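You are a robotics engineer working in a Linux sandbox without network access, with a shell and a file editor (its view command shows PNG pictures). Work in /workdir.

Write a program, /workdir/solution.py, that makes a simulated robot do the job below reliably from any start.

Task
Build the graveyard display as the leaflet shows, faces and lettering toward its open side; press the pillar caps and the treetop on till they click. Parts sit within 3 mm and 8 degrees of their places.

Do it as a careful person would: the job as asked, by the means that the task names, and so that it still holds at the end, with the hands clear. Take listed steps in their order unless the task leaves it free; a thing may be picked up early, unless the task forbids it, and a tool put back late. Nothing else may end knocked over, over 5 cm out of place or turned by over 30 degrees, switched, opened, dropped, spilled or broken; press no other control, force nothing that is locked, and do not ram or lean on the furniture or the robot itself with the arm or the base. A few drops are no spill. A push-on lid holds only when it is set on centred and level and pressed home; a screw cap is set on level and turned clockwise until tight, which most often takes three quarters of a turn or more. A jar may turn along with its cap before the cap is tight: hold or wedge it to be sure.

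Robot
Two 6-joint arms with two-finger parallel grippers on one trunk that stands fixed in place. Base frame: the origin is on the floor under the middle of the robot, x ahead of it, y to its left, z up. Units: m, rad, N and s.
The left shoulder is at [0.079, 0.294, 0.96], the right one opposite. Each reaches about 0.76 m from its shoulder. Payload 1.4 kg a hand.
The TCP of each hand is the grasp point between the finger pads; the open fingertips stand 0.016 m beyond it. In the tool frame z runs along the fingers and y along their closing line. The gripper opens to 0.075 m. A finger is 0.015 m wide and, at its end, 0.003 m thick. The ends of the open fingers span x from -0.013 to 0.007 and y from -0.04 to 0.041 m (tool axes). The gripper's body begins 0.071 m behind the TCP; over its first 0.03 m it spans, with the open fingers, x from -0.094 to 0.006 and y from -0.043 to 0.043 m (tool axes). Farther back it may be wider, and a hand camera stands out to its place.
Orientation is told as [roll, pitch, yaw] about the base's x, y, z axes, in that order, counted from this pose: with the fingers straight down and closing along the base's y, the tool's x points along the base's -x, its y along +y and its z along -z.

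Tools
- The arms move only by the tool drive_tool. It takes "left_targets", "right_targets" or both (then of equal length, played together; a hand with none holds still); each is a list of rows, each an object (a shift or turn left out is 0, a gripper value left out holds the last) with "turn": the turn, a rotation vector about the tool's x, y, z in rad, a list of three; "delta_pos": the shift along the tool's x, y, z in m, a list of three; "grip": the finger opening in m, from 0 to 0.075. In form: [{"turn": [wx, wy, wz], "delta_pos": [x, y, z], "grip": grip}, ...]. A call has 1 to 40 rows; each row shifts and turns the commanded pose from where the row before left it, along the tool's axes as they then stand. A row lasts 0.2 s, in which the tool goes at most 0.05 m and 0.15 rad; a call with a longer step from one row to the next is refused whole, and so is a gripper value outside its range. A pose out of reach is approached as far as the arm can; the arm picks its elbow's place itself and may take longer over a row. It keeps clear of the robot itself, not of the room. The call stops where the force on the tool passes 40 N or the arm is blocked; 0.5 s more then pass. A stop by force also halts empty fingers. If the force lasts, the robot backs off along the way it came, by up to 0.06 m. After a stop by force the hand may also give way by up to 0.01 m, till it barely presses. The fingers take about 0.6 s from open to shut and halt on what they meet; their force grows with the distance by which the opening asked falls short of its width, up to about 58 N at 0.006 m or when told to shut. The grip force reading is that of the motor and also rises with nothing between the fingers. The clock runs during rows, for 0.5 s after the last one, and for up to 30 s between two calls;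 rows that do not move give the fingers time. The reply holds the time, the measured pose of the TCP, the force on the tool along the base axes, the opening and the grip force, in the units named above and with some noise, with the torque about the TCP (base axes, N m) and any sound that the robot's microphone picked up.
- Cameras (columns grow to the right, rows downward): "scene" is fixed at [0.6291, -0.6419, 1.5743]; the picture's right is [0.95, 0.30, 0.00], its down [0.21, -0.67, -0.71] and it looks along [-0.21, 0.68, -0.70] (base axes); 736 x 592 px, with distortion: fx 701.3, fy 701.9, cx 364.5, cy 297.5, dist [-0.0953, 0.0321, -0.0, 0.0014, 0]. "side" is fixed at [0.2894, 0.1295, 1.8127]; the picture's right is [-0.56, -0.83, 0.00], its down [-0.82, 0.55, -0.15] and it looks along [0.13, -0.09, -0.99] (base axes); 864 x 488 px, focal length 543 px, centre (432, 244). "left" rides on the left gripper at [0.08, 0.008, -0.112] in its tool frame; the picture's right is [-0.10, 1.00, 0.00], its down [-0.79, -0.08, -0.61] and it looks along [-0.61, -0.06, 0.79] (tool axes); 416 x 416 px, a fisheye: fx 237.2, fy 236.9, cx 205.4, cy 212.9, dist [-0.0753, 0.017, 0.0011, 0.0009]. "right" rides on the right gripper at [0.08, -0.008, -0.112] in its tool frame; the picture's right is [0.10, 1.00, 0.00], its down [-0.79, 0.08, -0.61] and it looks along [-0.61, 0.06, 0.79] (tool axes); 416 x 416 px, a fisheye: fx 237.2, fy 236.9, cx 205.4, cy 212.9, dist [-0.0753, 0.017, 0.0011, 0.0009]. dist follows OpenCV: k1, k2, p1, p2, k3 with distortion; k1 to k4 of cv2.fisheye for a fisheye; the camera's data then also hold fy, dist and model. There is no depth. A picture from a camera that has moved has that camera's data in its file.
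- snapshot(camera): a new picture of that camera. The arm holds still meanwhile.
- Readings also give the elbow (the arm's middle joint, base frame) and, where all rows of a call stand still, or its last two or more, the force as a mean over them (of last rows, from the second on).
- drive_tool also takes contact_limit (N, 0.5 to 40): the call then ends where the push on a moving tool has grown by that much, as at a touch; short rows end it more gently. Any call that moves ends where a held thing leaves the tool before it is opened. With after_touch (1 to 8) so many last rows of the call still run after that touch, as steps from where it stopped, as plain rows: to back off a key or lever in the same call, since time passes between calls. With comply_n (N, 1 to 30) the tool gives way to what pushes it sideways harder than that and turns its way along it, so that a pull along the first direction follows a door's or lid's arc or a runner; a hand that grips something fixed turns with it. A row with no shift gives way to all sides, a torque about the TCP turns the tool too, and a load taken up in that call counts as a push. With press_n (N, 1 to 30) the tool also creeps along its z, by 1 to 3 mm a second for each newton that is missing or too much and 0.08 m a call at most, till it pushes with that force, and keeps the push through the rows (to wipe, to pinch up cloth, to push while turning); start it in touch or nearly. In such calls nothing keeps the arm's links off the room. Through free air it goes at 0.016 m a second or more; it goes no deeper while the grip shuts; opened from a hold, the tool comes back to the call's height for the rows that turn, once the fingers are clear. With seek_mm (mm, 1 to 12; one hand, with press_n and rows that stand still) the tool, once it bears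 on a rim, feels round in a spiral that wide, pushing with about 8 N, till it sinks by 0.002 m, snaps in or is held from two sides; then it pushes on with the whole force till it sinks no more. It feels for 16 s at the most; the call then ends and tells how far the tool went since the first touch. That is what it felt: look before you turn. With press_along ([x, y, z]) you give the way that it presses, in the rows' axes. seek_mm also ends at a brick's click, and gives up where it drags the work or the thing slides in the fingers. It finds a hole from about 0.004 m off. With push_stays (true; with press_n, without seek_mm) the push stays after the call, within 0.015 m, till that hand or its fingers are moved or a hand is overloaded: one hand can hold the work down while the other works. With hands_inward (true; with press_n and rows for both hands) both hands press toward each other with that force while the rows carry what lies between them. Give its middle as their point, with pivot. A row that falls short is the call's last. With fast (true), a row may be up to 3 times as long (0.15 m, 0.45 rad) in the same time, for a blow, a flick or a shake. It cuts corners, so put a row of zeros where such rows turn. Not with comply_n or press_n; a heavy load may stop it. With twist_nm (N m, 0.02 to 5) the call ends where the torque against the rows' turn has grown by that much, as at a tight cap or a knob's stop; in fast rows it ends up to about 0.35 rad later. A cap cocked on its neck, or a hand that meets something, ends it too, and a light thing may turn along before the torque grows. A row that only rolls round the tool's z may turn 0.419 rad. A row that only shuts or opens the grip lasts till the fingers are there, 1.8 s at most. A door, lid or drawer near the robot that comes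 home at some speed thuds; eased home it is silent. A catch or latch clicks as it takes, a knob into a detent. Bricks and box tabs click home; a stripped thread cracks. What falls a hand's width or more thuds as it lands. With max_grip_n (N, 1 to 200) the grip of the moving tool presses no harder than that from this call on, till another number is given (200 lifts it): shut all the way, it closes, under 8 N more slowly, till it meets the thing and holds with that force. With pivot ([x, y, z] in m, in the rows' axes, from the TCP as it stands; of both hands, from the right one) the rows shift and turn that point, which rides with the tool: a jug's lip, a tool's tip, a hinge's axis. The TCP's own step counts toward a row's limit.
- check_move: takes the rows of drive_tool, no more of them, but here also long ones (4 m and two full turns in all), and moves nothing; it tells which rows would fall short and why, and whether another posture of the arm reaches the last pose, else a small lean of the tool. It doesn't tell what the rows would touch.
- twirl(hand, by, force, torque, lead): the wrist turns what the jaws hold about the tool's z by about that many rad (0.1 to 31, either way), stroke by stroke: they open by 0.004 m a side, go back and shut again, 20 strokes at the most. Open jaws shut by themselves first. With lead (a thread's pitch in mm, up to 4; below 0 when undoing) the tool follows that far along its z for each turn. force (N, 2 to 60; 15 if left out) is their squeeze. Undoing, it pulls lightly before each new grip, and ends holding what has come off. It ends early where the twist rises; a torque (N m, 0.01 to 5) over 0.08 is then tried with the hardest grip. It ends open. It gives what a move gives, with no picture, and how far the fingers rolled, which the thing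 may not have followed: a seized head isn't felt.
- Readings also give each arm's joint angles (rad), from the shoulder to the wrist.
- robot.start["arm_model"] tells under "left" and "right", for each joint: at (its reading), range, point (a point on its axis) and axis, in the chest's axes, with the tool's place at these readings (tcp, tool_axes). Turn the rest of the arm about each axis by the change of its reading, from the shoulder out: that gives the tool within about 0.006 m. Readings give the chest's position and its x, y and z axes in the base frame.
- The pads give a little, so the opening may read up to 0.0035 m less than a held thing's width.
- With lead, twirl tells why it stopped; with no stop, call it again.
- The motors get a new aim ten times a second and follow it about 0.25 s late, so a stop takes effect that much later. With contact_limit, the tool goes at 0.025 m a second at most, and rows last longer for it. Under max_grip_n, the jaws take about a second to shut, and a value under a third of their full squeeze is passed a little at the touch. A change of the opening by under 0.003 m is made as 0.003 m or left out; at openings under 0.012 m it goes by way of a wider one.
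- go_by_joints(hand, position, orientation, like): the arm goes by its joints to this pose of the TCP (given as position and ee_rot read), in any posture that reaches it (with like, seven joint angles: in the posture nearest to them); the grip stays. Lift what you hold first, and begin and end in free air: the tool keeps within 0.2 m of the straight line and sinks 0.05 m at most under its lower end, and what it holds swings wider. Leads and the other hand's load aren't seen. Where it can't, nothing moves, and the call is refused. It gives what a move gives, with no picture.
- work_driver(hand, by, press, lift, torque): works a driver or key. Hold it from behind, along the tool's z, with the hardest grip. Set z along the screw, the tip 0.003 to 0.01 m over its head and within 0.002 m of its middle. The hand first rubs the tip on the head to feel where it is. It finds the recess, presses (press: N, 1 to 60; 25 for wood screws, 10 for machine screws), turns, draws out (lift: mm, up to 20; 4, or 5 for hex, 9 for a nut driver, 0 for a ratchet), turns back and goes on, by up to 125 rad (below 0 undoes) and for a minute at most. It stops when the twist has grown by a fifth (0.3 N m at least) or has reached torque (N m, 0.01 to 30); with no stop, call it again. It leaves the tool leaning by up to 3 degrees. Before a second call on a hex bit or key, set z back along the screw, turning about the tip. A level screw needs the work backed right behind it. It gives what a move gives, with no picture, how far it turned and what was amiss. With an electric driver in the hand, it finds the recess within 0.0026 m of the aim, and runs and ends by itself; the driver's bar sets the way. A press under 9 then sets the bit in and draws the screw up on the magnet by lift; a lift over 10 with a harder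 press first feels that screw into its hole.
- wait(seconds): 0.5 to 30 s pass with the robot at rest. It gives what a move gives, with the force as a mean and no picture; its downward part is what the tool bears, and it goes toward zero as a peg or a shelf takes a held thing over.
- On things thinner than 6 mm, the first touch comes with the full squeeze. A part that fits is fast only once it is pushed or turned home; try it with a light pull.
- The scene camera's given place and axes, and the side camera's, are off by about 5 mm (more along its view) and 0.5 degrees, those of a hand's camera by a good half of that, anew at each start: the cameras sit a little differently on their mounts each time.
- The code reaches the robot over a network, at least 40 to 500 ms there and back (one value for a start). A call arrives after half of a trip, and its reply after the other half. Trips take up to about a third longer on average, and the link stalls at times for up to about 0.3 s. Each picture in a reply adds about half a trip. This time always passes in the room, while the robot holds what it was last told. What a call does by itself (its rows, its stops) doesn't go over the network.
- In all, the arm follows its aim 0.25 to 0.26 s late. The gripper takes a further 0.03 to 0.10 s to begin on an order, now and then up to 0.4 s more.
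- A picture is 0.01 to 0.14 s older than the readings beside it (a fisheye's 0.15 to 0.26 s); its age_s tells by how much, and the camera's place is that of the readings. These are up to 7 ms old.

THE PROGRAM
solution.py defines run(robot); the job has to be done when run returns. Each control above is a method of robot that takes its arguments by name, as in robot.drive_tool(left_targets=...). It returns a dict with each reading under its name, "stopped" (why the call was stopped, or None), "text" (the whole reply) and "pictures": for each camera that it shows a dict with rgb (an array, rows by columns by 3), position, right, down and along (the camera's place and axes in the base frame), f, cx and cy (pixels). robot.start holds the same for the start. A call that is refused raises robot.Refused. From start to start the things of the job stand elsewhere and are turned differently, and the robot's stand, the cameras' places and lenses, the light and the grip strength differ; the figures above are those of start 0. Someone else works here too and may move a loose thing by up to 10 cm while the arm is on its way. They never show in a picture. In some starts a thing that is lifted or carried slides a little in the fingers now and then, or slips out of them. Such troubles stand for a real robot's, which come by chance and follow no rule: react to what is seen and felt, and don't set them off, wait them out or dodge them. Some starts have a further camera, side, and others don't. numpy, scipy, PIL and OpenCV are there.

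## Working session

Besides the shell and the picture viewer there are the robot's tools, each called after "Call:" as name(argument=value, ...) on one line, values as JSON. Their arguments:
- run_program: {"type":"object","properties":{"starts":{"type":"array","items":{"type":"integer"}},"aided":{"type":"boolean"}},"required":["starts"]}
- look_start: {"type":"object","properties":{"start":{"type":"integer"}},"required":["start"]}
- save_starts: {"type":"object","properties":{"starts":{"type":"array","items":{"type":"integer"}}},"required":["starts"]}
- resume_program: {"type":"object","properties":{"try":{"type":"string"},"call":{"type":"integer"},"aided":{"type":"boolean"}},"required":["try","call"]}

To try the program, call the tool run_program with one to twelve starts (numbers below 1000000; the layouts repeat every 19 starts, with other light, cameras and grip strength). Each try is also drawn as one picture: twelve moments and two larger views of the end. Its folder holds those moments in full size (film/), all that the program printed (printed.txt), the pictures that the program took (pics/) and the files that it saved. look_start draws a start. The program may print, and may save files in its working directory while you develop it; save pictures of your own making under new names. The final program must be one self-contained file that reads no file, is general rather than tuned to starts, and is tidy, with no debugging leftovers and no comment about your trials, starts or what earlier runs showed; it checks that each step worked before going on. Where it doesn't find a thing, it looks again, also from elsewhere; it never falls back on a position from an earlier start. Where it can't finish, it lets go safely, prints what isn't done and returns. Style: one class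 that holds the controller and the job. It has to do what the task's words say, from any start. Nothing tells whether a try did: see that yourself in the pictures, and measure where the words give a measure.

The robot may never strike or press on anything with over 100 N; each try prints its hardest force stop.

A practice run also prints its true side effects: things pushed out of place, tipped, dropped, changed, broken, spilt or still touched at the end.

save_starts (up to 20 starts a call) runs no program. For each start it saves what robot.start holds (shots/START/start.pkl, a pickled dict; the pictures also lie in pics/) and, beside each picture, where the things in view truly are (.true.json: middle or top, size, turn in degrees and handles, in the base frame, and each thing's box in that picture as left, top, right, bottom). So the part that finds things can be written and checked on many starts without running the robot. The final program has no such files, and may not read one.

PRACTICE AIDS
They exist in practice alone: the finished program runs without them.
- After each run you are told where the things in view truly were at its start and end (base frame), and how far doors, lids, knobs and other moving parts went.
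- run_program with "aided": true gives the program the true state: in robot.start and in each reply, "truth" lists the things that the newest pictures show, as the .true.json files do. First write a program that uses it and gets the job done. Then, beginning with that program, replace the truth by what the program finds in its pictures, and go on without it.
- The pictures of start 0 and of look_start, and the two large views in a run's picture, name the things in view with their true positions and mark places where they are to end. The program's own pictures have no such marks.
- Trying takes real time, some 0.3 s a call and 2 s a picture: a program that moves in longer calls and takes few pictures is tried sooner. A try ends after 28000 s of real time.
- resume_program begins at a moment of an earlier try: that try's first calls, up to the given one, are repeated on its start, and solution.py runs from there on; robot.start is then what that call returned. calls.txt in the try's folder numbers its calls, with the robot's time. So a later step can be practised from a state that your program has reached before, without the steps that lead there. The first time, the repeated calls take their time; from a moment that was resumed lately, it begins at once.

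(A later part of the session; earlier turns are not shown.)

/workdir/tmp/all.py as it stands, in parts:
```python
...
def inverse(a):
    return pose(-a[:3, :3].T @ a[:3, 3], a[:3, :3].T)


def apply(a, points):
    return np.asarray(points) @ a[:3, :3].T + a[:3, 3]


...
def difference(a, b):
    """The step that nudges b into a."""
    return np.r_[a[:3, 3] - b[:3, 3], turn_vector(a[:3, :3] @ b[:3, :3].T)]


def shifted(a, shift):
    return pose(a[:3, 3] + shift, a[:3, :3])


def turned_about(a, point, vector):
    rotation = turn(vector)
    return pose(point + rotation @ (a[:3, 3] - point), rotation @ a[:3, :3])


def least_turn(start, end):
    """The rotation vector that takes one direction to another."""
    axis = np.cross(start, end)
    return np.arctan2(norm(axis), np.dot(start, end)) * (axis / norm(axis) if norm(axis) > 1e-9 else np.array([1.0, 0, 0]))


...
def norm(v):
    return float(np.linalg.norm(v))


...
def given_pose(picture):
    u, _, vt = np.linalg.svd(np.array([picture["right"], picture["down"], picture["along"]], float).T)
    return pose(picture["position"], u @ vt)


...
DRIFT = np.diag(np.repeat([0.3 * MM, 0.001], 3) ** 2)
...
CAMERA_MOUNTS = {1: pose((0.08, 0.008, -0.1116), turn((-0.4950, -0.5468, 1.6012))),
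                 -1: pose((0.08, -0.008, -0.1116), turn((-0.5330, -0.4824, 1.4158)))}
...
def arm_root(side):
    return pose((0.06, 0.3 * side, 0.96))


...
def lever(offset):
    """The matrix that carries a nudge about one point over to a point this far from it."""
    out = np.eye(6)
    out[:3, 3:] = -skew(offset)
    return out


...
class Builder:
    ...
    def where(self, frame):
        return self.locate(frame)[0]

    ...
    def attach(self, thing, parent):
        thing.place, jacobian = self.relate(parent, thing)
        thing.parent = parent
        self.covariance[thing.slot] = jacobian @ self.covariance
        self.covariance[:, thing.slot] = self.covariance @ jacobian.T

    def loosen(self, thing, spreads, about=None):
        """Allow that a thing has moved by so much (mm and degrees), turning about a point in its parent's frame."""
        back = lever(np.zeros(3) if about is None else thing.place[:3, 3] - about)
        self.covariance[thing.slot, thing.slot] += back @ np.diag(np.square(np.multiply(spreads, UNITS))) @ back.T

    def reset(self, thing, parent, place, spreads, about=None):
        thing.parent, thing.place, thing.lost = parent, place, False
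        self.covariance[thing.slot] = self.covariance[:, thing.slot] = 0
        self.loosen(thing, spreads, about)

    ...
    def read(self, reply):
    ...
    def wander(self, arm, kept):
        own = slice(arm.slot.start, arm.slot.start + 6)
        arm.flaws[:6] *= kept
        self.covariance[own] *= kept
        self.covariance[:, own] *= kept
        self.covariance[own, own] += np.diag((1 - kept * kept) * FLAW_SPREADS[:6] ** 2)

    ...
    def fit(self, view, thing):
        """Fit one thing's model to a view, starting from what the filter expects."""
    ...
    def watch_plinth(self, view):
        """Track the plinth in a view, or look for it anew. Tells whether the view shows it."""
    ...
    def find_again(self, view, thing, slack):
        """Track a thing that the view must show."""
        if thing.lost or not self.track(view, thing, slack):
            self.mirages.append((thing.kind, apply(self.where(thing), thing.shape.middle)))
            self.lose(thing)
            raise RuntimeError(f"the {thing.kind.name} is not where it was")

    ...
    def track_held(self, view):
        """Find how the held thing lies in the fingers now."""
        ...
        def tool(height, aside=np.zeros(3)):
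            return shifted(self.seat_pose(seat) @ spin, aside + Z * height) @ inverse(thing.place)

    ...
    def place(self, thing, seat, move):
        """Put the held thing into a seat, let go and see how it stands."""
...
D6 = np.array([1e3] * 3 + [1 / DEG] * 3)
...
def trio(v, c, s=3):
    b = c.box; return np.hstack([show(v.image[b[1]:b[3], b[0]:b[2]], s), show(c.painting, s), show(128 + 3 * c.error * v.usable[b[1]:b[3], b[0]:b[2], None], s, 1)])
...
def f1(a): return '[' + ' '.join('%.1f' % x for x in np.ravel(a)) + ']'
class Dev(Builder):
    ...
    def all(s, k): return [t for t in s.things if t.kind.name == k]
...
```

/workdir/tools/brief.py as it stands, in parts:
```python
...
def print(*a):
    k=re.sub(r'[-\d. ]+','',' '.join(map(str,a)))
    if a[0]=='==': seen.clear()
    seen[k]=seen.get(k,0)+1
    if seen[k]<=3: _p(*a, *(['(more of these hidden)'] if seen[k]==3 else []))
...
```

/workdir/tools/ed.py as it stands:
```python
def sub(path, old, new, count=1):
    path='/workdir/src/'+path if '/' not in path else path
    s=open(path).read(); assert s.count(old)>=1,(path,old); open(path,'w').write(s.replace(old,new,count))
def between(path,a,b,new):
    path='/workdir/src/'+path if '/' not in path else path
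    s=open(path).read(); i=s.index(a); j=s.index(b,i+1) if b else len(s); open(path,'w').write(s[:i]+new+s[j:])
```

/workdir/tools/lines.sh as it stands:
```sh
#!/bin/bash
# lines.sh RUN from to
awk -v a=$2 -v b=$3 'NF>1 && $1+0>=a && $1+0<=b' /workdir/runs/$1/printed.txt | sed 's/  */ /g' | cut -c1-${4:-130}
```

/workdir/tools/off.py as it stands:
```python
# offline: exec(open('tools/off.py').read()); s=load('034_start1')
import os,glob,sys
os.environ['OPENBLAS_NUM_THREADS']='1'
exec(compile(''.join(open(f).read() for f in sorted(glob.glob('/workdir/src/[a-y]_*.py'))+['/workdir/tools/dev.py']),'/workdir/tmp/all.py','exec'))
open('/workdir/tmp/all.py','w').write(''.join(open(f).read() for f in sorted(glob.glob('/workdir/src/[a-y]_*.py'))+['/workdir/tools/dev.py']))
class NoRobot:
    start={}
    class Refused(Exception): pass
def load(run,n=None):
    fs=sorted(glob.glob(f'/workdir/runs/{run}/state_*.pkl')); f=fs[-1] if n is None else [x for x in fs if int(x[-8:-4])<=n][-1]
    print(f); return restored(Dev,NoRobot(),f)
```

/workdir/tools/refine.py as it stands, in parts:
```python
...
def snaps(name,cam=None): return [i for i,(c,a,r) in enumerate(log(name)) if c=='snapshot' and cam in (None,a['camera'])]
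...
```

View /workdir/tmp/a.png

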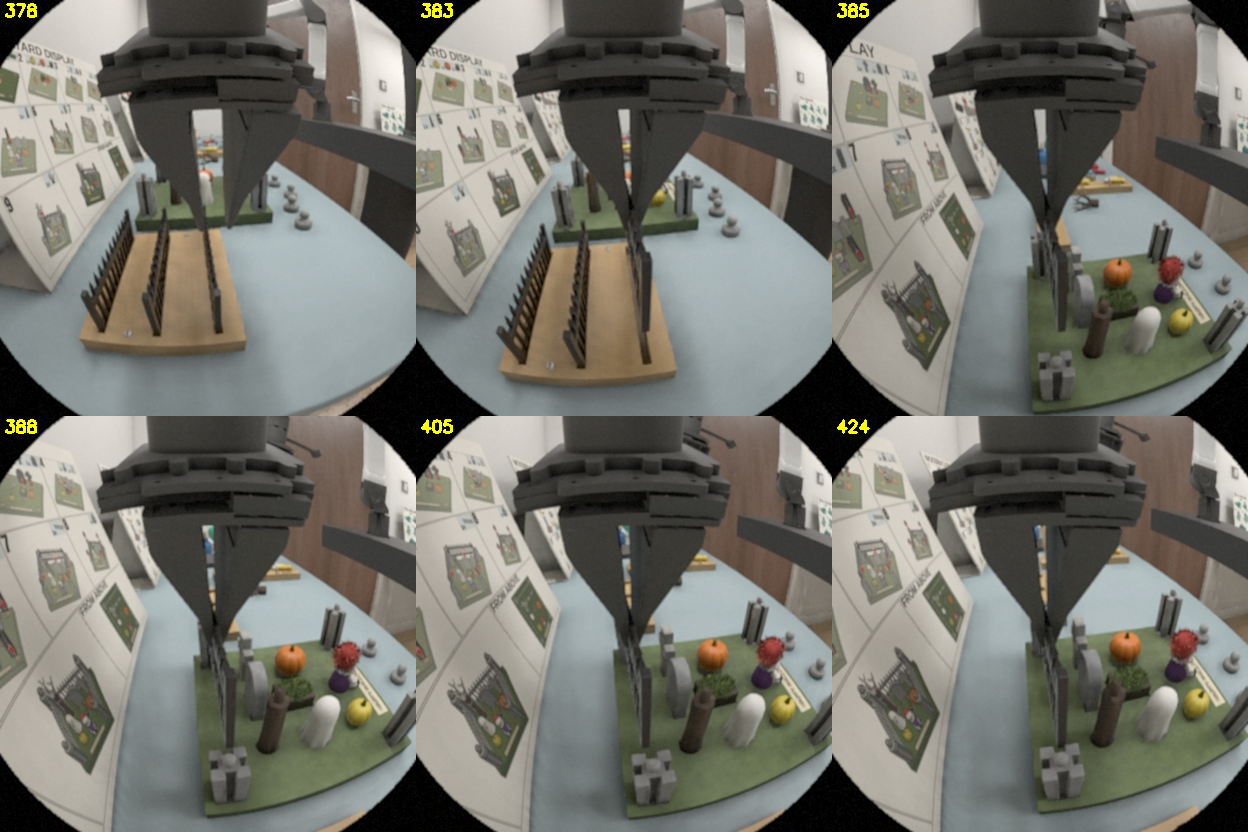

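```bash
cd /workdir && cat src/c_vision.py
```

```text
# ---------------------------------------------------------------- cameras

SUBPIXELS = np.array([[0.125, -0.375], [0.375, 0.125], [-0.125, 0.375], [-0.375, -0.125]])
LUMA = np.array([0.299, 0.587, 0.114], np.float32)
HUE_BLUR = 1.15
STRESS_HUE = (2.2 * np.eye(3) - 1.2 * LUMA).astype(np.float32)


def project(lens, x, y, z):
    """Columns and rows of points given in the frame of a fisheye camera."""
    k = lens.dist
    radius = np.sqrt(x * x + y * y) + 1e-12
    angle = np.minimum(np.arctan2(radius, z), 1.7)
    a2 = angle * angle
    scale = angle * (1 + a2 * (k[0] + a2 * (k[1] + a2 * (k[2] + a2 * k[3])))) / radius
    return lens.fx * x * scale + lens.cx, lens.fy * y * scale + lens.cy


def to_pixels(lens, points):
    return np.stack(project(lens, *np.moveaxis(points, -1, 0)), -1)


def to_rays(lens, pixels):
    """Unit rays, in the camera's frame, through pixels."""
    x, y = (pixels[..., 0] - lens.cx) / lens.fx, (pixels[..., 1] - lens.cy) / lens.fy
    k = lens.dist
    radius = np.hypot(x, y) + 1e-12
    angle = radius
    for _ in range(8):
        a2 = angle * angle
        angle = radius / (1 + a2 * (k[0] + a2 * (k[1] + a2 * (k[2] + a2 * k[3]))))
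    return np.stack([np.sin(angle) * x / radius, np.sin(angle) * y / radius, np.cos(angle)], -1)


def make_lens(picture):
    height, width = picture["rgb"].shape[:2]
    lens = Record(fx=float(picture["f"]), fy=float(picture["fy"]), cx=float(picture["cx"]) - 0.5,
                  cy=float(picture["cy"]) - 0.5, dist=[float(k) for k in picture["dist"]], width=width, height=height,
                  blur=0.6)
    grid = np.stack(np.meshgrid(np.arange(width), np.arange(height)), -1)
    lens.centre_rays = to_rays(lens, grid).astype(np.float32)
    lens.rays = np.empty((3, 4, height, width), np.float32)
    for i, offset in enumerate(SUBPIXELS):
        lens.rays[:, i] = np.moveaxis(to_rays(lens, grid + offset), -1, 0)
    along_u, along_v = np.gradient(lens.centre_rays, axis=1), np.gradient(lens.centre_rays, axis=0)
    area = np.sum(np.cross(along_u, along_v) * lens.centre_rays, -1, keepdims=True)
    lens.du = np.cross(along_v, lens.centre_rays) / area
    lens.dv = np.cross(lens.centre_rays, along_u) / area
    lens.usable = np.hypot(grid[..., 0] - lens.cx, grid[..., 1] - lens.cy) < 0.555 * width
    return lens


def given_pose(picture):
    u, _, vt = np.linalg.svd(np.array([picture["right"], picture["down"], picture["along"]], float).T)
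    return pose(picture["position"], u @ vt)


def pixel_box(lens, points, margin, within=None):
    """Left, top, right and bottom of the pixels that points in the camera's frame cover, or None."""
    pixels = to_pixels(lens, points)
    within = within or (0, 0, lens.width, lens.height)
    low, high = pixels.min(0) - margin, pixels.max(0) + margin + 1
    box = (max(int(low[0]), within[0]), max(int(low[1]), within[1]),
           min(int(high[0]), within[2]), min(int(high[1]), within[3]))
    return box if box[2] > box[0] and box[3] > box[1] and points[:, 2].max() > 0.01 else None


# ---------------------------------------------------------------- drawing models

def pierce(part, place, rays):
    """Nearness (1 / distance) at which rays enter and leave a convex solid; low bits hold the face."""
    normals = part.normals @ place[:3, :3].T
    gaps = part.offsets + normals @ place[:3, 3]
    gaps[np.abs(gaps) < 1e-7] = 1e-7
    order = np.argsort(gaps > 0, kind="stable").astype(np.int32)
    facing = int(np.sum(gaps < 0))
    nearness = (normals / gaps[:, None])[order].astype(np.float32) @ rays.reshape(3, -1)
    bits = nearness.view(np.int32)
    bits &= ~255
    bits |= order[:, None]
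    shape = rays.shape[1:]
    enter = bits[:facing].min(0) if facing else np.zeros(bits.shape[1], np.int32)
    return enter.reshape(shape), np.maximum(bits[facing:].max(0), 0).reshape(shape)


def draw(lens, bodies, box, fine=True):
    """Nearness and face number (0 for none) that each subpixel in the box sees of the bodies."""
    samples = slice(0, 4 if fine else 1)
    size = (samples.stop, box[3] - box[1], box[2] - box[0])
    nearest, faces = np.zeros(size, np.int32), np.zeros(size, np.int32)
    first = 1
    for body in bodies:
        shape, place = body.shape, body.place
        if pixel_box(lens, apply(place, shape.frame), 3, box):
            for part in shape.solids:
                own = pixel_box(lens, apply(place, part.outline), 1.5, box)
                if not own:
                    continue
                enter, leave = pierce(part, place, lens.rays[:, samples, own[1]:own[3], own[0]:own[2]])
                face = (enter & 255) + (first + part.first)
                for hole in part.holes:
                    cut = pixel_box(lens, apply(place, hole.outline), 1.5, own)
                    if cut:
                        start, end = pierce(hole, place, lens.rays[:, samples, cut[1]:cut[3], cut[0]:cut[2]])
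                        area = np.s_[:, cut[1] - own[1]:cut[3] - own[1], cut[0] - own[0]:cut[2] - own[0]]
                        through = (start >= enter[area]) & (end < enter[area])
                        np.copyto(enter[area], end, where=through)
                        np.copyto(face[area], (end & 255) + (first + hole.first), where=through)
                area = np.s_[:, own[1] - box[1]:own[3] - box[1], own[0] - box[0]:own[2] - box[0]]
                seen = (enter > leave) & (enter > nearest[area])
                np.copyto(nearest[area], enter, where=seen)
                np.copyto(faces[area], face, where=seen)
        first += len(shape.normals)
    return nearest.view(np.float32), faces


def blurred(image, sigma):
    return cv2.GaussianBlur(image, (0, 0), sigma, borderType=cv2.BORDER_REPLICATE)


def as_filmed(image, sigma):
    """The image as a camera with this blur gives it; cameras blur hue more than brightness."""
    hue = blurred(image, np.hypot(sigma, HUE_BLUR))
    return hue + (blurred(image @ LUMA, sigma) - hue @ LUMA)[..., None]


def smoothed(image, sigma):
    size = 2 * int(1.2 * sigma) + 1
    for _ in range(2):
        image = cv2.blur(image, (size, size), borderType=cv2.BORDER_REPLICATE)
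    return image


def make_palette(bodies, view):
    """Starting colours of all faces: paint, lit from above, in the camera's cast."""
    up = view.pose[2, :3]
    owner = np.concatenate([[0]] + [np.full(len(b.shape.normals), i + 1) for i, b in enumerate(bodies)])
    paint = np.concatenate([[0]] + [b.shape.paints for b in bodies])
    rise = np.concatenate([[1.0]] + [b.shape.normals @ (b.place[:3, :3].T @ up) for b in bodies])
    return Record(owner=owner, group=owner * len(PAINTS) + paint, count=len(bodies) + 1,
                  base=(paint_colours(view.table)[paint] * (0.76 + 0.24 * rise[:, None])).astype(np.float32),
                  shade=np.zeros(len(owner)), tint=np.zeros(((len(bodies) + 1) * len(PAINTS), 3)), light=None)


def imitate(image, usable, faces, palette, sigma, reach, rounds, freedom=1.0):
    """Paint the drawn faces so that they look like the image. Returns the painting and pixel weights.

    Faces get their own brightness, paints their own tint, every body a smooth field of light, and
    the background a smooth field of colour."""
    count, (height, width) = palette.count, faces.shape[1:]
    owners = palette.owner[faces]
    present = np.flatnonzero(np.bincount(owners.ravel(), minlength=count))
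    cover = {k: (owners == k).mean(0, dtype=np.float32) for k in present}
    spread = {k: blurred(cover[k], sigma) for k in present}
    lookup = owners * (height * width) + np.arange(height * width).reshape(height, width)
    scale = 3.0 + 0.05 * blurred(image, 2.0).sum(-1) / 3
    fresh = palette.light is None
    if fresh:
        palette.light = np.ones((count, height, width), np.float32)
        pure = (spread[0] ** 6 if 0 in spread else 0) * usable + np.float32(1e-6)
        wide = smoothed(image * pure[..., None], 3 * reach) / smoothed(pure, 3 * reach)[..., None]
        palette.ground = ((smoothed(image * pure[..., None], reach) + 0.02 * wide)
                          / (smoothed(pure, reach) + 0.02)[..., None])
    for step in range(rounds + 1):
        colours = palette.base * np.exp(palette.shade[:, None] + palette.tint[palette.group]).astype(np.float32)
        colours[0] = 0
        light = palette.light.ravel()[lookup]
        painting = (colours.take(faces, 0) * light[..., None]).mean(0)
        if 0 in cover:
            painting += cover[0][..., None] * palette.ground
        painting = as_filmed(painting, sigma)
        error = image - painting
        stressed = cv2.transform(error, STRESS_HUE)
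        misfit = np.einsum("ijk,ijk->ij", stressed, stressed) / (3 * scale * scale)
        weight = usable / (1 + misfit / (40.0 if fresh and step < 2 else 6.0))
        if step == rounds:
            return Record(painting=painting, error=stressed, weight=weight / (scale * scale), misfit=misfit,
                          spread=spread)
        bright = painting.sum(-1) + 12
        ratio = np.clip(error.sum(-1) / bright, -0.7, 1.0)
        if 0 in cover:
            share = weight * spread[0] ** 2
            palette.ground += (smoothed(error * share[..., None], reach)
                               / (smoothed(share, reach) + 0.02)[..., None])
        for k in present[present > 0]:
            share = weight * spread[k] ** 2
            if fresh and step == 0:
                change = np.sum(share * ratio * bright) / (np.sum(share * bright) + 1)
            else:
                change = 0.6 * smoothed(share * ratio, reach) / (smoothed(share, reach) + 0.05)
            palette.light[k] *= 1 + change
        if fresh and step == 0:
            continue
        seen, group = faces[0].ravel(), palette.group[faces[0]].ravel()
        share = (weight * bright / bright.mean()).ravel()
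        stiff = 3.0 / freedom
        palette.shade += 0.6 * ((np.bincount(seen, share * ratio.ravel(), len(colours)) - stiff * palette.shade)
                                / (np.bincount(seen, share, len(colours)) + stiff))
        hue = ((error - ratio[..., None] * painting) * (3 / bright[..., None])).reshape(-1, 3)
        total = np.bincount(group, share, len(palette.tint))
        stiff = (5.0 + 0.15 * total) / freedom
        for c in range(3):
            palette.tint[:, c] += ((np.bincount(group, share * hue[:, c], len(total)) - stiff * palette.tint[:, c])
                                   / (total + stiff))


def pose_equations(lens, box, nearness, faces, palette, copy, index, origin):
    """Normal equations for the nudge of one body that makes the painting more like the image."""
    kernel = np.ones((5, 5), np.uint8)
    own = palette.owner[faces] == index + 1
    mine = cv2.dilate(np.where(own, nearness, 0).max(0), kernel)
    others = cv2.dilate(np.where(own, 0, nearness).max(0), kernel)
    painting = cv2.transform(copy.painting, STRESS_HUE)
    slope_u = cv2.Sobel(painting, cv2.CV_32F, 1, 0, ksize=1, scale=0.5, borderType=cv2.BORDER_REPLICATE)
    slope_v = cv2.Sobel(painting, cv2.CV_32F, 0, 1, ksize=1, scale=0.5, borderType=cv2.BORDER_REPLICATE)
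    sharp = np.einsum("ijk,ijk->ij", slope_u, slope_u) + np.einsum("ijk,ijk->ij", slope_v, slope_v)
    rows, columns = np.nonzero((mine > 0) & (mine >= others) & (sharp * copy.weight > 0.05))
    at = (rows + box[1], columns + box[0])
    near = mine[rows, columns, None]
    arm = lens.centre_rays[at] / near - origin
    pull = -(slope_u[rows, columns, :, None] * lens.du[at][:, None]
             + slope_v[rows, columns, :, None] * lens.dv[at][:, None]) * near[..., None]
    jacobian = np.concatenate([pull, np.cross(arm[:, None], pull)], -1).reshape(-1, 6)
    weighted = jacobian * np.repeat(copy.weight[rows, columns], 3)[:, None]
    return weighted.T @ jacobian, weighted.T @ copy.error[rows, columns].ravel()


def match(view, bodies, box, levels):
    """Nudge the bodies that have a prior (mean pose and information) until their drawing fits the view.

    levels lists the extra blur of each round, in pixels. Each such body gets its evidence."""
    lens = view.lens
    area = np.s_[box[1]:box[3], box[0]:box[2]]
    sharp = view.image[area]
    usable = view.usable[area].astype(np.float32)
    palette = make_palette(bodies, view)
    for extra in levels:
        image = blurred(sharp, extra) if extra else sharp
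        nearness, faces = draw(lens, bodies, box, fine=extra < 1.2)
        copy = imitate(image, usable, faces, palette, np.hypot(lens.blur, extra), 3.0 + 3 * extra,
                       3 if palette.light is None else 1, freedom=1 / (1 + extra * extra))
        for index, body in enumerate(bodies):
            if body.prior is None:
                continue
            normal, pull = pose_equations(lens, box, nearness, faces, palette, copy, index, body.place[:3, 3])
            trust = 0.05 / (1 + extra)
            keep = np.linalg.inv(np.eye(6) + 0.7 * trust * normal @ body.roughness(body.place))
            information = 0.35 * trust * (keep @ normal + normal @ keep.T)
            body.evidence = Record(place=body.place, information=information, pull=trust * keep @ pull)
            mean, firmness = body.prior
            step = np.linalg.solve(information + firmness, body.evidence.pull + firmness @ difference(mean, body.place))
            limit = (1.5 + 1.5 * extra) * norm(body.place[:3, 3]) / lens.fx
            moved = norm(np.cross(step[:3], body.place[:3, 3])) / norm(body.place[:3, 3])
            body.place = nudged(body.place, step * min(1.0, limit / (moved + 0.5 * body.shape.radius * norm(step[3:]) + 1e-9)))
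    copy.faces, copy.palette, copy.box = faces, palette, box
    return copy


def model_spread(thing, place):
    """Covariance of the error that a thing's imperfect model leaves in its fitted pose."""
    middle = apply(place, thing.shape.middle)
    rough, radius = thing.kind.rough, thing.shape.radius
    spread = np.diag([(0.8 * rough) ** 2] * 3 + [(2 * rough / radius) ** 2] * 3)
    spread[:3, :3] += np.outer(middle, middle) * (3 * rough / radius) ** 2
    if thing.kind.turns == ROUND:
        spread[3:, 3:] += np.outer(place[:3, 2], place[:3, 2]) * 100
    back = lever(place[:3, 3] - middle)
    return back @ spread @ back.T


def sighting(origin, frame, place, information, pull=np.zeros(6)):
    """Evidence on a frame's pose as seen from origin, taken at a pose near the true one."""
    return Record(origin=origin, frame=frame, place=place, information=information, pull=pull)
```

```bash
cd /workdir && cat >> tools/off.py <<'E'
import json
class Replay:
    """Gives the recorded pictures of a run by call number."""
    start={}
    class Refused(Exception): pass
    def __init__(s,run):
        d='/workdir/runs/'+run; snaps=[int(l.split()[0]) for l in open(d+'/calls.txt') if 'snapshot' in l]
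        fs=[f for f in sorted(glob.glob(d+'/pics/*.png')) if '/000_' not in f and '_end' not in f]
        s.files=dict(zip(snaps[-len(fs):],fs)); s.at=0
    def snapshot(s,camera):
        f=s.files[s.at]; p=json.load(open(f[:-4]+'.json')); p['rgb']=cv2.imread(f)[...,::-1]; s.last=p
        if 'centre' in p: p['cx'],p['cy']=p['centre']
        return {'pictures':{camera:p}}
def shot(s,R,arm,n):
    s.robot.r=R; R.at=n; s.robot.n=n-1; return s.snapshot(arm)
E
ls runs/035_start1/pics | sed -n 1,12p; f=$(ls runs/035_start1/pics/*.json | sed -n 100p); cat $f | head -c 900; grep -n "" runs/035_start1/calls.txt | sed -n 378,384p | cut -c1-200; cat src/c_vision2.py
```

```text
000_left.json
000_left.png
000_right.json
000_right.png
000_scene.json
000_scene.png
000_side.json
000_side.png
006_left.json
006_left.png
009_left.json
009_left.png
{"position": [0.47, 0.3589, 0.8759], "right": [0.9937, -0.1113, 0.0129], "down": [-0.0525, -0.3609, 0.9311], "along": [-0.099, -0.9259, -0.3645], "f": 237.2, "cx": 205.4, "cy": 212.9, "fy": 236.9, "dist": [-0.0753, 0.017, 0.0011, 0.0009], "model": "fisheye", "age_s": 0.19}378:378 847.0 s snapshot
379:379 848.3 s drive_tool
380:380 850.3 s drive_tool
381:381 851.4 s drive_tool
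382:382 853.6 s drive_tool
383:383 853.8 s snapshot
384:384 860.5 s drive_tool
# ---------------------------------------------------------------- telling things by their paint and outline

HUE_SPREADS = (np.hypot(0.018, 0.23 * np.linalg.norm(PAINT_TONES[:, 1:], axis=1))
               + 0.09 * np.maximum(-PAINT_TONES[:, 0] - 0.7, 0))
MARKS = np.array([paint in ("text", "groove", "ink", "writing", "iron", "bark") for paint in PAINTS], np.float32)
PLAIN = np.array([paint in ("table", "wood", "label") for paint in PAINTS], np.float32)


def tones_of(image):
    logs = np.log(blurred(image, 0.9) + 4)
    return np.stack([np.log(blurred(image @ LUMA, 0.6) + 4), logs[..., 0] - logs[..., 1], logs[..., 2] - logs[..., 1]], -1)


def table_tone(image, usable):
    """The tone of the table's top: the bluest of the large bright patches in a view of it."""
    tones = tones_of(image)[usable]
    tones = tones[tones[:, 0] > np.percentile(tones[:, 0], 35)]
    tone = tones[np.argsort(tones[:, 2] - tones[:, 1])[int(0.93 * len(tones))]]
    for _ in range(5):
        tone = np.median(tones[np.linalg.norm(tones[:, 1:] - tone[1:], axis=1) < 0.04], 0)
    return tone


def paint_colours(table):
    """The colours of all paints in a camera that gives the table this tone."""
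    tones = PAINT_TONES + table
    colours = np.exp(np.c_[tones[:, 1], np.zeros(len(tones)), tones[:, 2]])
    return colours * (np.exp(tones[:, 0]) / (colours @ LUMA))[:, None] - 4


def traits_of(image, table):
    """For each pixel: its tone less that of the table nearby, how much it looks like part of a thin dark mark,
    and how far an edge may have smeared its hue."""
    tones = tones_of(image) - table
    light = np.ascontiguousarray(tones[..., 0])
    dip = np.clip((cv2.morphologyEx(light, cv2.MORPH_BLACKHAT, np.ones((9, 9))) - 0.1) / 0.25, 0, 1)
    edge = blurred(cv2.morphologyEx(light, cv2.MORPH_GRADIENT, np.ones((3, 3))), 1.0)
    bare = ((np.hypot(tones[..., 1], tones[..., 2]) < 0.03) & (edge < 0.15) & (light > -1)).astype(np.float32)
    tones[..., 0] -= smoothed(light * bare, 14) / (smoothed(bare, 14) + 0.02)
    return np.dstack([tones, dip, 0.2 * np.maximum(edge - 0.08, 0)]).reshape(-1, 5).astype(np.float16)


def likeness(traits, paints, rise=1.0):
    """How well pixels agree with paints on faces that look upward by rise: from 0 to 1."""
    traits = traits.astype(np.float32)
    off = traits[..., :3] - PAINT_TONES[paints]
    light = off[..., 0] - 0.27 * (rise - 1)
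    distance = ((light * np.where(light > 0, 4.5, 2.4 + 4 * PLAIN[paints])) ** 2
                + (off[..., 1] ** 2 + off[..., 2] ** 2) / (HUE_SPREADS[paints] ** 2 + traits[..., 4] ** 2))
    alike = 1 / (1 + (distance / 6) ** 2)
    return alike + traits[..., 3] * (MARKS[paints] * (1 - alike) - PLAIN[paints] * alike)


def expect(view, bodies, afresh=True):
    """Note in a view how near the bodies are at each pixel, and how well they or the table account for it."""
    if afresh:
        view.explained = np.maximum(view.bare, np.float32(0.75))
        view.nearness = np.where(view.usable, np.float32(0), np.float32(1e3)).ravel()
    nearness, faces = (layer.ravel() for layer in draw(view.lens, bodies, (0, 0, view.lens.width, view.lens.height), False))
    pixels = np.flatnonzero(nearness > view.nearness)
    paints = np.concatenate([body.shape.paints for body in bodies])[faces[pixels] - 1]
    rises = np.concatenate([body.shape.normals @ (view.pose @ body.place)[2, :3] for body in bodies])[faces[pixels] - 1]
    known = np.flatnonzero((paints > 0) & (paints < CLUTTER))
    fitting = np.where(paints >= CLUTTER, np.float32(0.75), np.float32(0))
    fitting[known] = likeness(view.traits[pixels[known]], paints[known], rises[known])
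    view.explained[pixels] = np.maximum(fitting, view.bare[pixels])
    view.nearness[pixels] = nearness[pixels]


def glimpse(view, points):
    """The pixel numbers of points (x, y and z tables in the camera's frame), their distances, and which are in sight."""
    columns, rows = project(view.lens, *points)
    distances = np.sqrt(points[0] ** 2 + points[1] ** 2 + points[2] ** 2)
    inside = (columns > 0) & (columns < view.lens.width - 1) & (rows > 0) & (rows < view.lens.height - 1)
    pixels = np.where(inside, (rows + 0.5).astype(np.int32) * view.lens.width + (columns + 0.5).astype(np.int32), 0)
    return pixels, distances, inside & ((distances - 5 * MM) * view.nearness[pixels] < 1)


def support(views, dots, places):
    """For each pose of a shape: how many pixels it accounts for better than the known scene does, less those
    that it accounts for worse; how many it covers; and how many of these have its paint."""
    if len(places) * len(dots.paints) > 2e5:
        return np.hstack([support(views, dots, half) for half in np.array_split(places, 2)])
    totals = np.zeros((3, len(places)))
    rises = places[:, 2, :3].astype(np.float32) @ (dots.normals / np.linalg.norm(dots.normals, axis=0))
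    for view in views:
        seen = np.moveaxis((inverse(view.pose) @ places)[:, :3], 1, 0).astype(np.float32)
        points = seen[..., :3] @ dots.points + seen[..., 3:]
        facing = -np.sum(points * (seen[..., :3] @ dots.normals), 0)
        owners, numbers = np.nonzero(facing > 0)
        pixels, distances, clear = glimpse(view, points[:, owners, numbers])
        owners, numbers, pixels = owners[clear], numbers[clear], pixels[clear]
        areas = facing[owners, numbers] * view.lens.fx ** 2 / distances[clear] ** 3
        alike = likeness(view.traits[pixels], dots.paints[numbers], rises[owners, numbers])
        alike = np.where(dots.paints[numbers] >= CLUTTER, 0.75 * (1 - view.bare[pixels]), alike)
        explained = view.explained[pixels]
        for total, share in zip(totals, (alike - explained - 0.3 * (1 - alike) * (1 - explained), 1, alike)):
            total += np.bincount(owners, areas * share, len(places))
    return totals


def climb(views, dots, places, spread, chance, tries=14, rounds=8):
    """Move each pose to where the views support it best, by shrinking random steps about the shape's middle.

    The first steps are random mixtures of the rows of spread."""
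    for scale in np.geomspace(1, 0.15, rounds):
        steps = scale * chance.normal(size=(len(places), tries, len(spread))) @ spread
        steps[:, 0] = 0
        turns = Rotation.from_rotvec(steps[..., 3:].reshape(-1, 3)).as_matrix().reshape(len(places), tries, 3, 3)
        trials = np.repeat(places[:, None], tries, 1)
        trials[..., :3, :3] = turns @ trials[..., :3, :3]
        trials[..., :3, 3] += steps[..., :3] + (places[:, None, :3, :3] - trials[..., :3, :3]) @ dots.middle
        gains = support(views, dots, trials.reshape(-1, 4, 4))[0].reshape(len(places), tries)
        places = trials[np.arange(len(places)), gains.argmax(1)]
    return places


def sliding(shift, spin):
    """Steps on a level floor, of so many mm and degrees."""
    return tumbling(shift, spin)[[0, 1, 5]]


def tumbling(shift, spin):
    """Steps in all directions, of so many mm and degrees."""
    return np.diag(np.repeat([shift, spin], 3) * UNITS)


def best_of(views, dots, places, count):
    """The poses that the views support best."""
    return places[np.argsort(-support(views, dots, places)[0])[:count]]


GROUND_RISE = 5 * MM
HEIGHT_CELLS = 200
SIGHT_STEPS = np.array([20, 30, 42, 56, 75, 100, 130, 170, 220]) * MM
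SIDES = np.array([rot_z(yaw * DEG) @ rot_y(-40 * DEG) @ X for yaw in range(0, 360, 45)])
JITTERS = np.array([pose((x, y, 0)) for x, y in product((-1.8 * MM, 0, 1.8 * MM), repeat=2)])


def height_cells(points):
    cells = np.clip(((points[..., :2] + (0, 0.7)) / 0.007).astype(int), 0, HEIGHT_CELLS - 1)
    return cells[..., 0], cells[..., 1]


FACE_SPINS = np.array([pose(rotation=rot_z(spin)) for spin in np.arange(0, 360, 5) * DEG])


def face_evidence(view, kind, places):
    """For each pose of a thing: how much the view speaks for the marks of its face being where that pose has them."""
    evidence = np.zeros(len(places))
    seen = np.moveaxis((inverse(view.pose) @ places)[:, :3], 1, 0)
    for marks, plain, normal, contrast in kind.face:
        points = seen[..., :3] @ (np.r_[marks, plain].T * MM) + seen[..., 3:]
        pixels, distances, clear = glimpse(view, points)
        light = view.traits[pixels, 0].astype(float)
        darker = np.median(light[:, len(marks):], 1) - light[:, :len(marks)].mean(1)
        facing = -np.sum(points[..., 0] * (seen[..., :3] @ normal), 0) / distances[:, 0]
        weight = clear.all(1) * np.clip(2 * facing - 0.4, 0, 1) * np.minimum(0.22 / distances[:, 0], 1) ** 2
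        evidence += weight * np.clip(darker / contrast - 0.5, -0.5, 1) / len(kind.face)
    return evidence
```

```bash
cd /workdir && cat > tmp/t77.py <<'E'
exec(open('/workdir/tools/off.py').read())
os.chdir('/workdir/tmp/out') if os.path.isdir('/workdir/tmp/out') else (os.mkdir('/workdir/tmp/out'),os.chdir('/workdir/tmp/out'))
s=load('035_start1',376); s.robot.truth=None; R=Replay('035_start1'); arm=s.arms[0]; arm.doubt=DRIFT
def shot2(n):
    R.at=n; p=R.snapshot(arm.name)['pictures'][arm.name]; tool=inverse(arm_root(arm.side)) @ given_pose(p) @ inverse(CAMERA_MOUNTS[arm.side]); arm.position=tool[:3,3]; s.wander(arm,.5); return shot(s,R,arm,n)
t=min(s.all('fence'),key=lambda t:s.where(t)[0,3]); s.pics=True
arm.gap=.023; v=shot2(378); s.loosen(t,(0.5, 0.5, 0, 0, 0, 1)); s.find_again(v,t,(6,6,2,3,3,10))
print(s.where(t))
arm.gap=.003; v=shot2(383)
s.reset(t,None,shifted(s.where(t),Z*.045),(0,0,0,0,0,0)); s.attach(t,arm); print(t.place)
middle=np.array([-.0005,0,.0105]); t.place=turned_about(t.place,middle,least_turn(t.place[:3,1]*np.sign(t.place[1,1]),Y)); t.place[1,3]=0
arm.held,arm.pinch=t,middle
s.reset(t,arm,t.place,(1, 0.25, 1, 0.7, 1, 0.7),middle); P0=t.place.copy()
ims=[]
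for n in (383,385,388,405):
    v=shot2(n); s.track_held(v); print(n,f1(difference(t.place,P0)*D6), f1(difference(arm.camera.place,CAMERA_MOUNTS[1])*D6))
    f=s.fit(v,t); ims.append(trio(v,f.copy,2.5)); print(f1(np.sqrt(np.diag(np.linalg.inv(f.information+1e-3*np.eye(6))))*D6))
    if n>383: s.watch_plinth(v)
h=max(i.shape[0] for i in ims); cv2.imwrite('/workdir/tmp/a.png',np.hstack([np.pad(i,((0,h-i.shape[0]),(0,6),(0,0))) for i in ims[:3]]))
E
python tmp/t77.py
```

```text
/workdir/runs/035_start1/state_0376.pkl
378   fence q0.34 s1.1 b0.30 
[[-0.01  1.   -0.02  0.47]
 [-1.   -0.01  0.01  0.2 ]
 [ 0.01  0.02  1.    0.74]
 [ 0.    0.    0.    1.  ]]
[[-0.88  0.01 -0.48  0.02]
 [ 0.01  1.    0.    0.  ]
 [ 0.48 -0.   -0.88  0.03]
 [ 0.    0.    0.    1.  ]]
383   fence q0.42 s4.3 b0.34  held [16.7 0.0 31.9]
383 [-3.6 0.1 1.9 0.3 -1.0 0.4] [-2.1 2.7 6.3 0.1 -0.1 0.0]
[0.1 0.2 0.9 0.2 0.2 0.2]
385   fence q0.28 s8.7 b0.71  held [13.1 0.1 33.8]
385 [-7.5 0.9 -9.0 1.0 -5.6 -0.6] [-2.1 2.7 6.4 0.1 -0.1 0.0]
[0.2 0.3 0.8 0.3 0.2 0.2]
385   plinth q0.16 s3.5 b0.51 
388   fence q0.29 s5.5 b0.56  held [9.3 0.9 23.1]
388 [-7.9 1.6 -13.1 1.4 -7.9 -1.3] [-2.1 2.7 6.6 0.1 -0.1 0.1]
[0.2 0.2 0.8 0.3 0.2 0.2]
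388   plinth q0.17 s3.0 b0.52 
405   fence q0.28 s2.9 b0.56  held [8.9 1.6 18.9]
405 [-8.0 1.8 -13.3 1.4 -8.2 -1.4] [-2.1 2.7 6.6 0.1 -0.1 0.1]
[0.2 0.3 0.8 0.3 0.2 0.2]
405   plinth q0.15 s1.1 b0.54 
```

View /workdir/tmp/a.png

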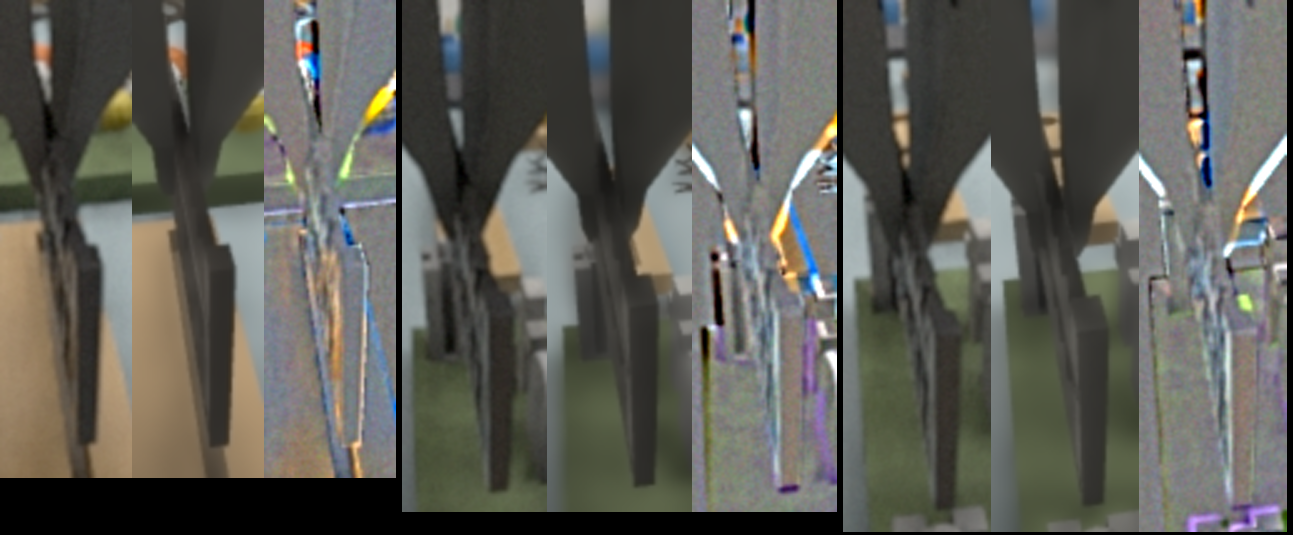

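```bash
cd /workdir && cp -r src tmp/src_0255b && PYTHONPATH=tools python - <<'E'
from ed import *
sub('src/c_vision.py','''    back = lever(place[:3, 3] - middle)
    return back @ spread @ back.T
''','''    if thing.kind.name == "fence":
        near_post = min(apply(place, [(-0.06, 0, 0.022), (0.06, 0, 0.022)]), key=norm)
        edge_on = np.exp(-(place[:3, 1] @ middle / norm(middle) / 0.3) ** 2)
        swing = lever(middle - near_post)[:, 3:] @ place[:3, 1] * 0.3 * edge_on
        spread += np.outer(swing, swing)
    back = lever(place[:3, 3] - middle)
    return back @ spread @ back.T
''')
E
python tmp/t77.py
```

```text
/workdir/runs/035_start1/state_0376.pkl
378   fence q0.29 s4.4 b0.31 
[[-0.01  1.   -0.02  0.47]
 [-1.   -0.01  0.02  0.2 ]
 [ 0.02  0.02  1.    0.74]
 [ 0.    0.    0.    1.  ]]
[[-0.88  0.01 -0.47  0.01]
 [ 0.01  1.    0.01  0.  ]
 [ 0.47  0.   -0.88  0.03]
 [ 0.    0.    0.    1.  ]]
383   fence q0.33 s2.0 b0.34  held [14.0 0.0 33.7]
383 [-1.5 0.1 1.0 0.3 -0.3 0.3] [-2.1 2.7 6.4 0.1 -0.2 0.0]
[1.3 18.1 1.7 16.3 1.2 0.9]
385   fence q0.24 s4.0 b0.74  held [12.6 0.1 34.7]
385 [-1.4 0.4 0.8 0.2 0.2 -0.1] [-2.1 2.7 6.4 0.1 -0.2 0.0]
[1.5 18.1 1.4 16.2 1.4 1.1]
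385   plinth q0.15 s3.3 b0.51 
388   fence q0.24 s1.5 b0.64  held [12.5 0.4 34.6]
388 [-1.2 0.5 0.6 0.2 0.4 -0.0] [-2.2 2.7 6.6 0.1 -0.2 0.1]
[1.3 18.1 1.4 16.2 1.3 1.0]
388   plinth q0.17 s3.2 b0.52 
405   fence q0.21 s0.8 b0.58  held [12.9 0.5 34.3]
405 [-1.1 0.6 0.5 0.2 0.2 0.1] [-2.2 2.7 6.6 0.1 -0.2 0.1]
[1.3 18.1 1.5 16.3 1.3 1.0]
405   plinth q0.15 s1.1 b0.54 
```

View /workdir/tmp/a.png

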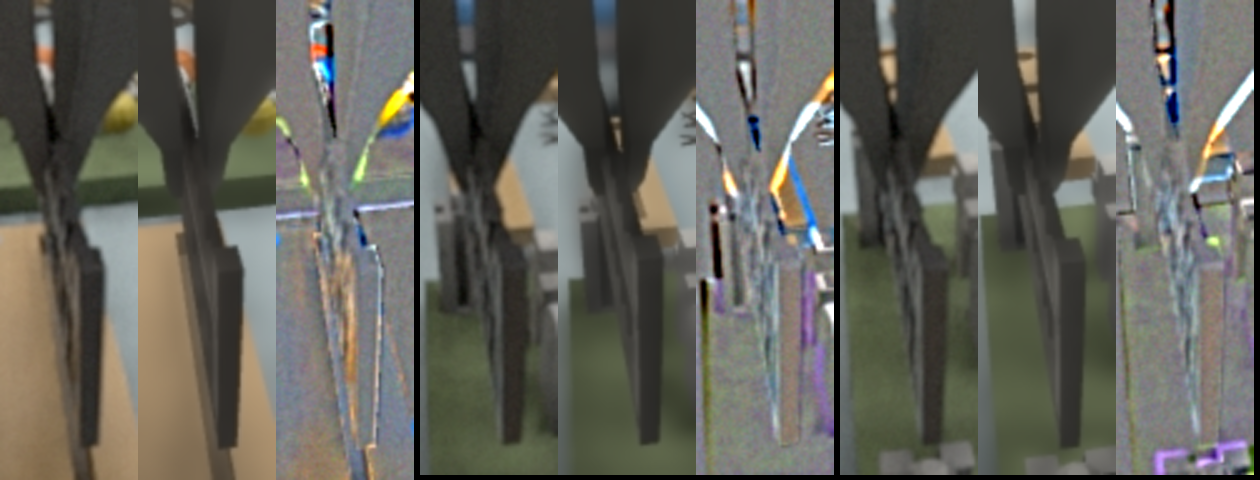

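```bash
cd /workdir && tools/lines.sh 035_start1 495 620 170 | grep -v " hover \| try " | awk '{k=$0; gsub(/[-0-9. ]+/,"",k); c[k]++; if (c[k]<=4) print}' | head -90
```

```text
495 PLAN t1071 cpu75 back fence [467.2 195.6] left cost 1.0 to back fence tilts 30 30 w4 z32 lean False
496 TROUBLE the arm did not get through
496 PLAN t1077 cpu76 aside fence [515.8 19.9] left cost 0.7 to slot 1 tilts 30 30 w4 z32 lean False
498 fence q0.45 s2.8 b0.19 err[-5.6 11.5 30.9] held [2.9 2.3 7.4]
498 rack q0.22 s2.9 b0.20 
498 TROUBLE there is no room for the hand
499 PLAN t1087 cpu78 back fence [463.3 194.6] left cost 1.0 to back fence tilts 32 30 w4 z32 lean False
501 fence q0.33 s1.7 b0.34 err[-8.0 10.0 31.5] held [2.8 2.3 7.5]
501 plinth q0.17 s2.2 b0.52 
501 pillar q0.13 s0.7 b0.41 err[0.9 -0.9 -0.2]
501 pillar q0.36 s0.0 b0.28 err[1.1 0.7 -1.2]
501 TROUBLE there is no room for the hand
501 PLAN t1093 cpu79 aside fence [517.9 18.9] left cost 0.7 to slot 1 tilts 31 30 w4 z32 lean False
501 TROUBLE no clear route
501 PLAN t1093 cpu81 back fence [517.9 18.9] left cost 0.9 to back fence tilts 31 30 w4 z32 lean False
503 fence q0.34 s3.1 b0.31 err[0.8 2.2 31.5] held [2.8 2.4 7.4]
503 plinth q0.18 s3.5 b0.53 
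503 pillar q0.13 s1.9 b0.43 err[1.0 -1.0 -0.2]
503 pillar q0.56 s0.0 b0.36 err[0.9 0.5 -1.2]
503 TROUBLE there is no room for the hand
504 PLAN t1100 cpu81 aside fence [517.5 19.0] left cost 0.7 to slot 1 tilts 31 30 w4 z32 lean False
505 TROUBLE the arm did not get through
506 PLAN t1110 cpu83 back fence [465.4 197.2] left cost 0.9 to back fence tilts 29 30 w4 z32 lean False
508 fence q0.27 s2.5 b0.50 err[3.5 4.1 32.5] held [2.7 2.5 7.1]
508 plinth q0.17 s1.7 b0.51 
508 TROUBLE the pillar is not where it was
509 PLAN t1117 cpu83 aside fence [506.5 22.7] left cost 0.7 to slot 1 tilts 29 30 w4 z32 lean False
510 TROUBLE the arm did not get through
513 rack q0.21 s1.2 b0.23 
513 TROUBLE there is no room for the hand
516 rack q0.21 s1.0 b0.18 
519 rack q0.21 s1.1 b0.18 
527 ! stopped in row 1 (left hand): the held thing left the tool; the commanded pose is now the measured one ['stopped in row 1 (left hand): the held thing left the tool;
527 TROUBLE a part slipped out of the fingers
529 plinth q0.16 s2.4 b0.51 
529 stand q0.12 s1.9 b0.65 
532 stand q0.16 s2.0 b0.82 
534 stand q0.13 s1.4 b0.72 
534 FOUND pillar [502.2 -52.7 744.0] up [0.0 0.0 1.0] yaw -95 [3288.9 4651.4 4320.7] err[-1.1 -0.6 0.1]
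534 FOUND fence [449.4 208.7 742.0] up [0.0 1.0 0.0] yaw -89 [820.4 909.8 849.4] err[6.1 1.2 0.0]
537 fence q0.18 s1.9 b0.74 err[2.8 -0.2 0.0]
539 landed [-0.2 1.0 -1.8 0.1 0.3 0.1] [0.3 0.1 0.2]
541 landed [-0.0 0.7 -1.0 0.1 0.4 0.1] [-0.6 0.0 0.9]
542 grip 3.0 of 4.0, 54.5 N
546 pillar none err[1.3 -0.3 -0.2]
546 TROUBLE the pillar is not where it was
559 down [1.1 0.8 -0.5] aside [0.0 0.0] F 2.2
562 fence q0.19 s2.2 b0.32 err[3.7 -0.6 0.0]
562 PLACED slot 1 [-178.0 49.8 -0.1 1.0 -0.9 4.2] True
569 FOUND pillar [514.3 82.9 744.0] up [0.0 0.0 1.0] yaw -95 [1552.5 3686.0 2724.3] err[0.8 -0.3 0.1]
571 fence q0.19 s1.5 b0.36 err[3.1 -1.1 0.0]
573 landed [-0.9 0.2 0.8 0.1 -0.2 0.0] [-0.6 -0.6 0.8]
574 grip 3.0 of 4.0, 53.9 N
585 down [-0.6 -1.4 2.5] aside [0.0 0.0] F 3.1
588 fence q0.24 s3.1 b0.43 err[-0.1 -2.4 0.0]
588 PLACED back fence [0.1 0.2 -0.4 2.1 -0.5 -1.5] True
588 PLAN t1288 cpu95 left fence [467.4 197.3] left cost 1.1 to left fence tilts 1 0 w4 z38 lean False
592 landed [-0.7 -0.6 -0.7 0.1 0.1 -0.2] [0.2 0.1 1.7]
593 grip 3.0 of 4.0, 54.3 N
604 down [0.1 -1.0 0.2] aside [0.0 0.0] F 4.2
607 PLACED left fence [0.2 -0.3 -0.3 0.4 0.5 -0.3] True
607 TROUBLE no way to move the fence
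608 TROUBLE no way to move the fence
608 TROUBLE no way to move the fence
609 END t 1329.2 cpu 97 mem 621
```

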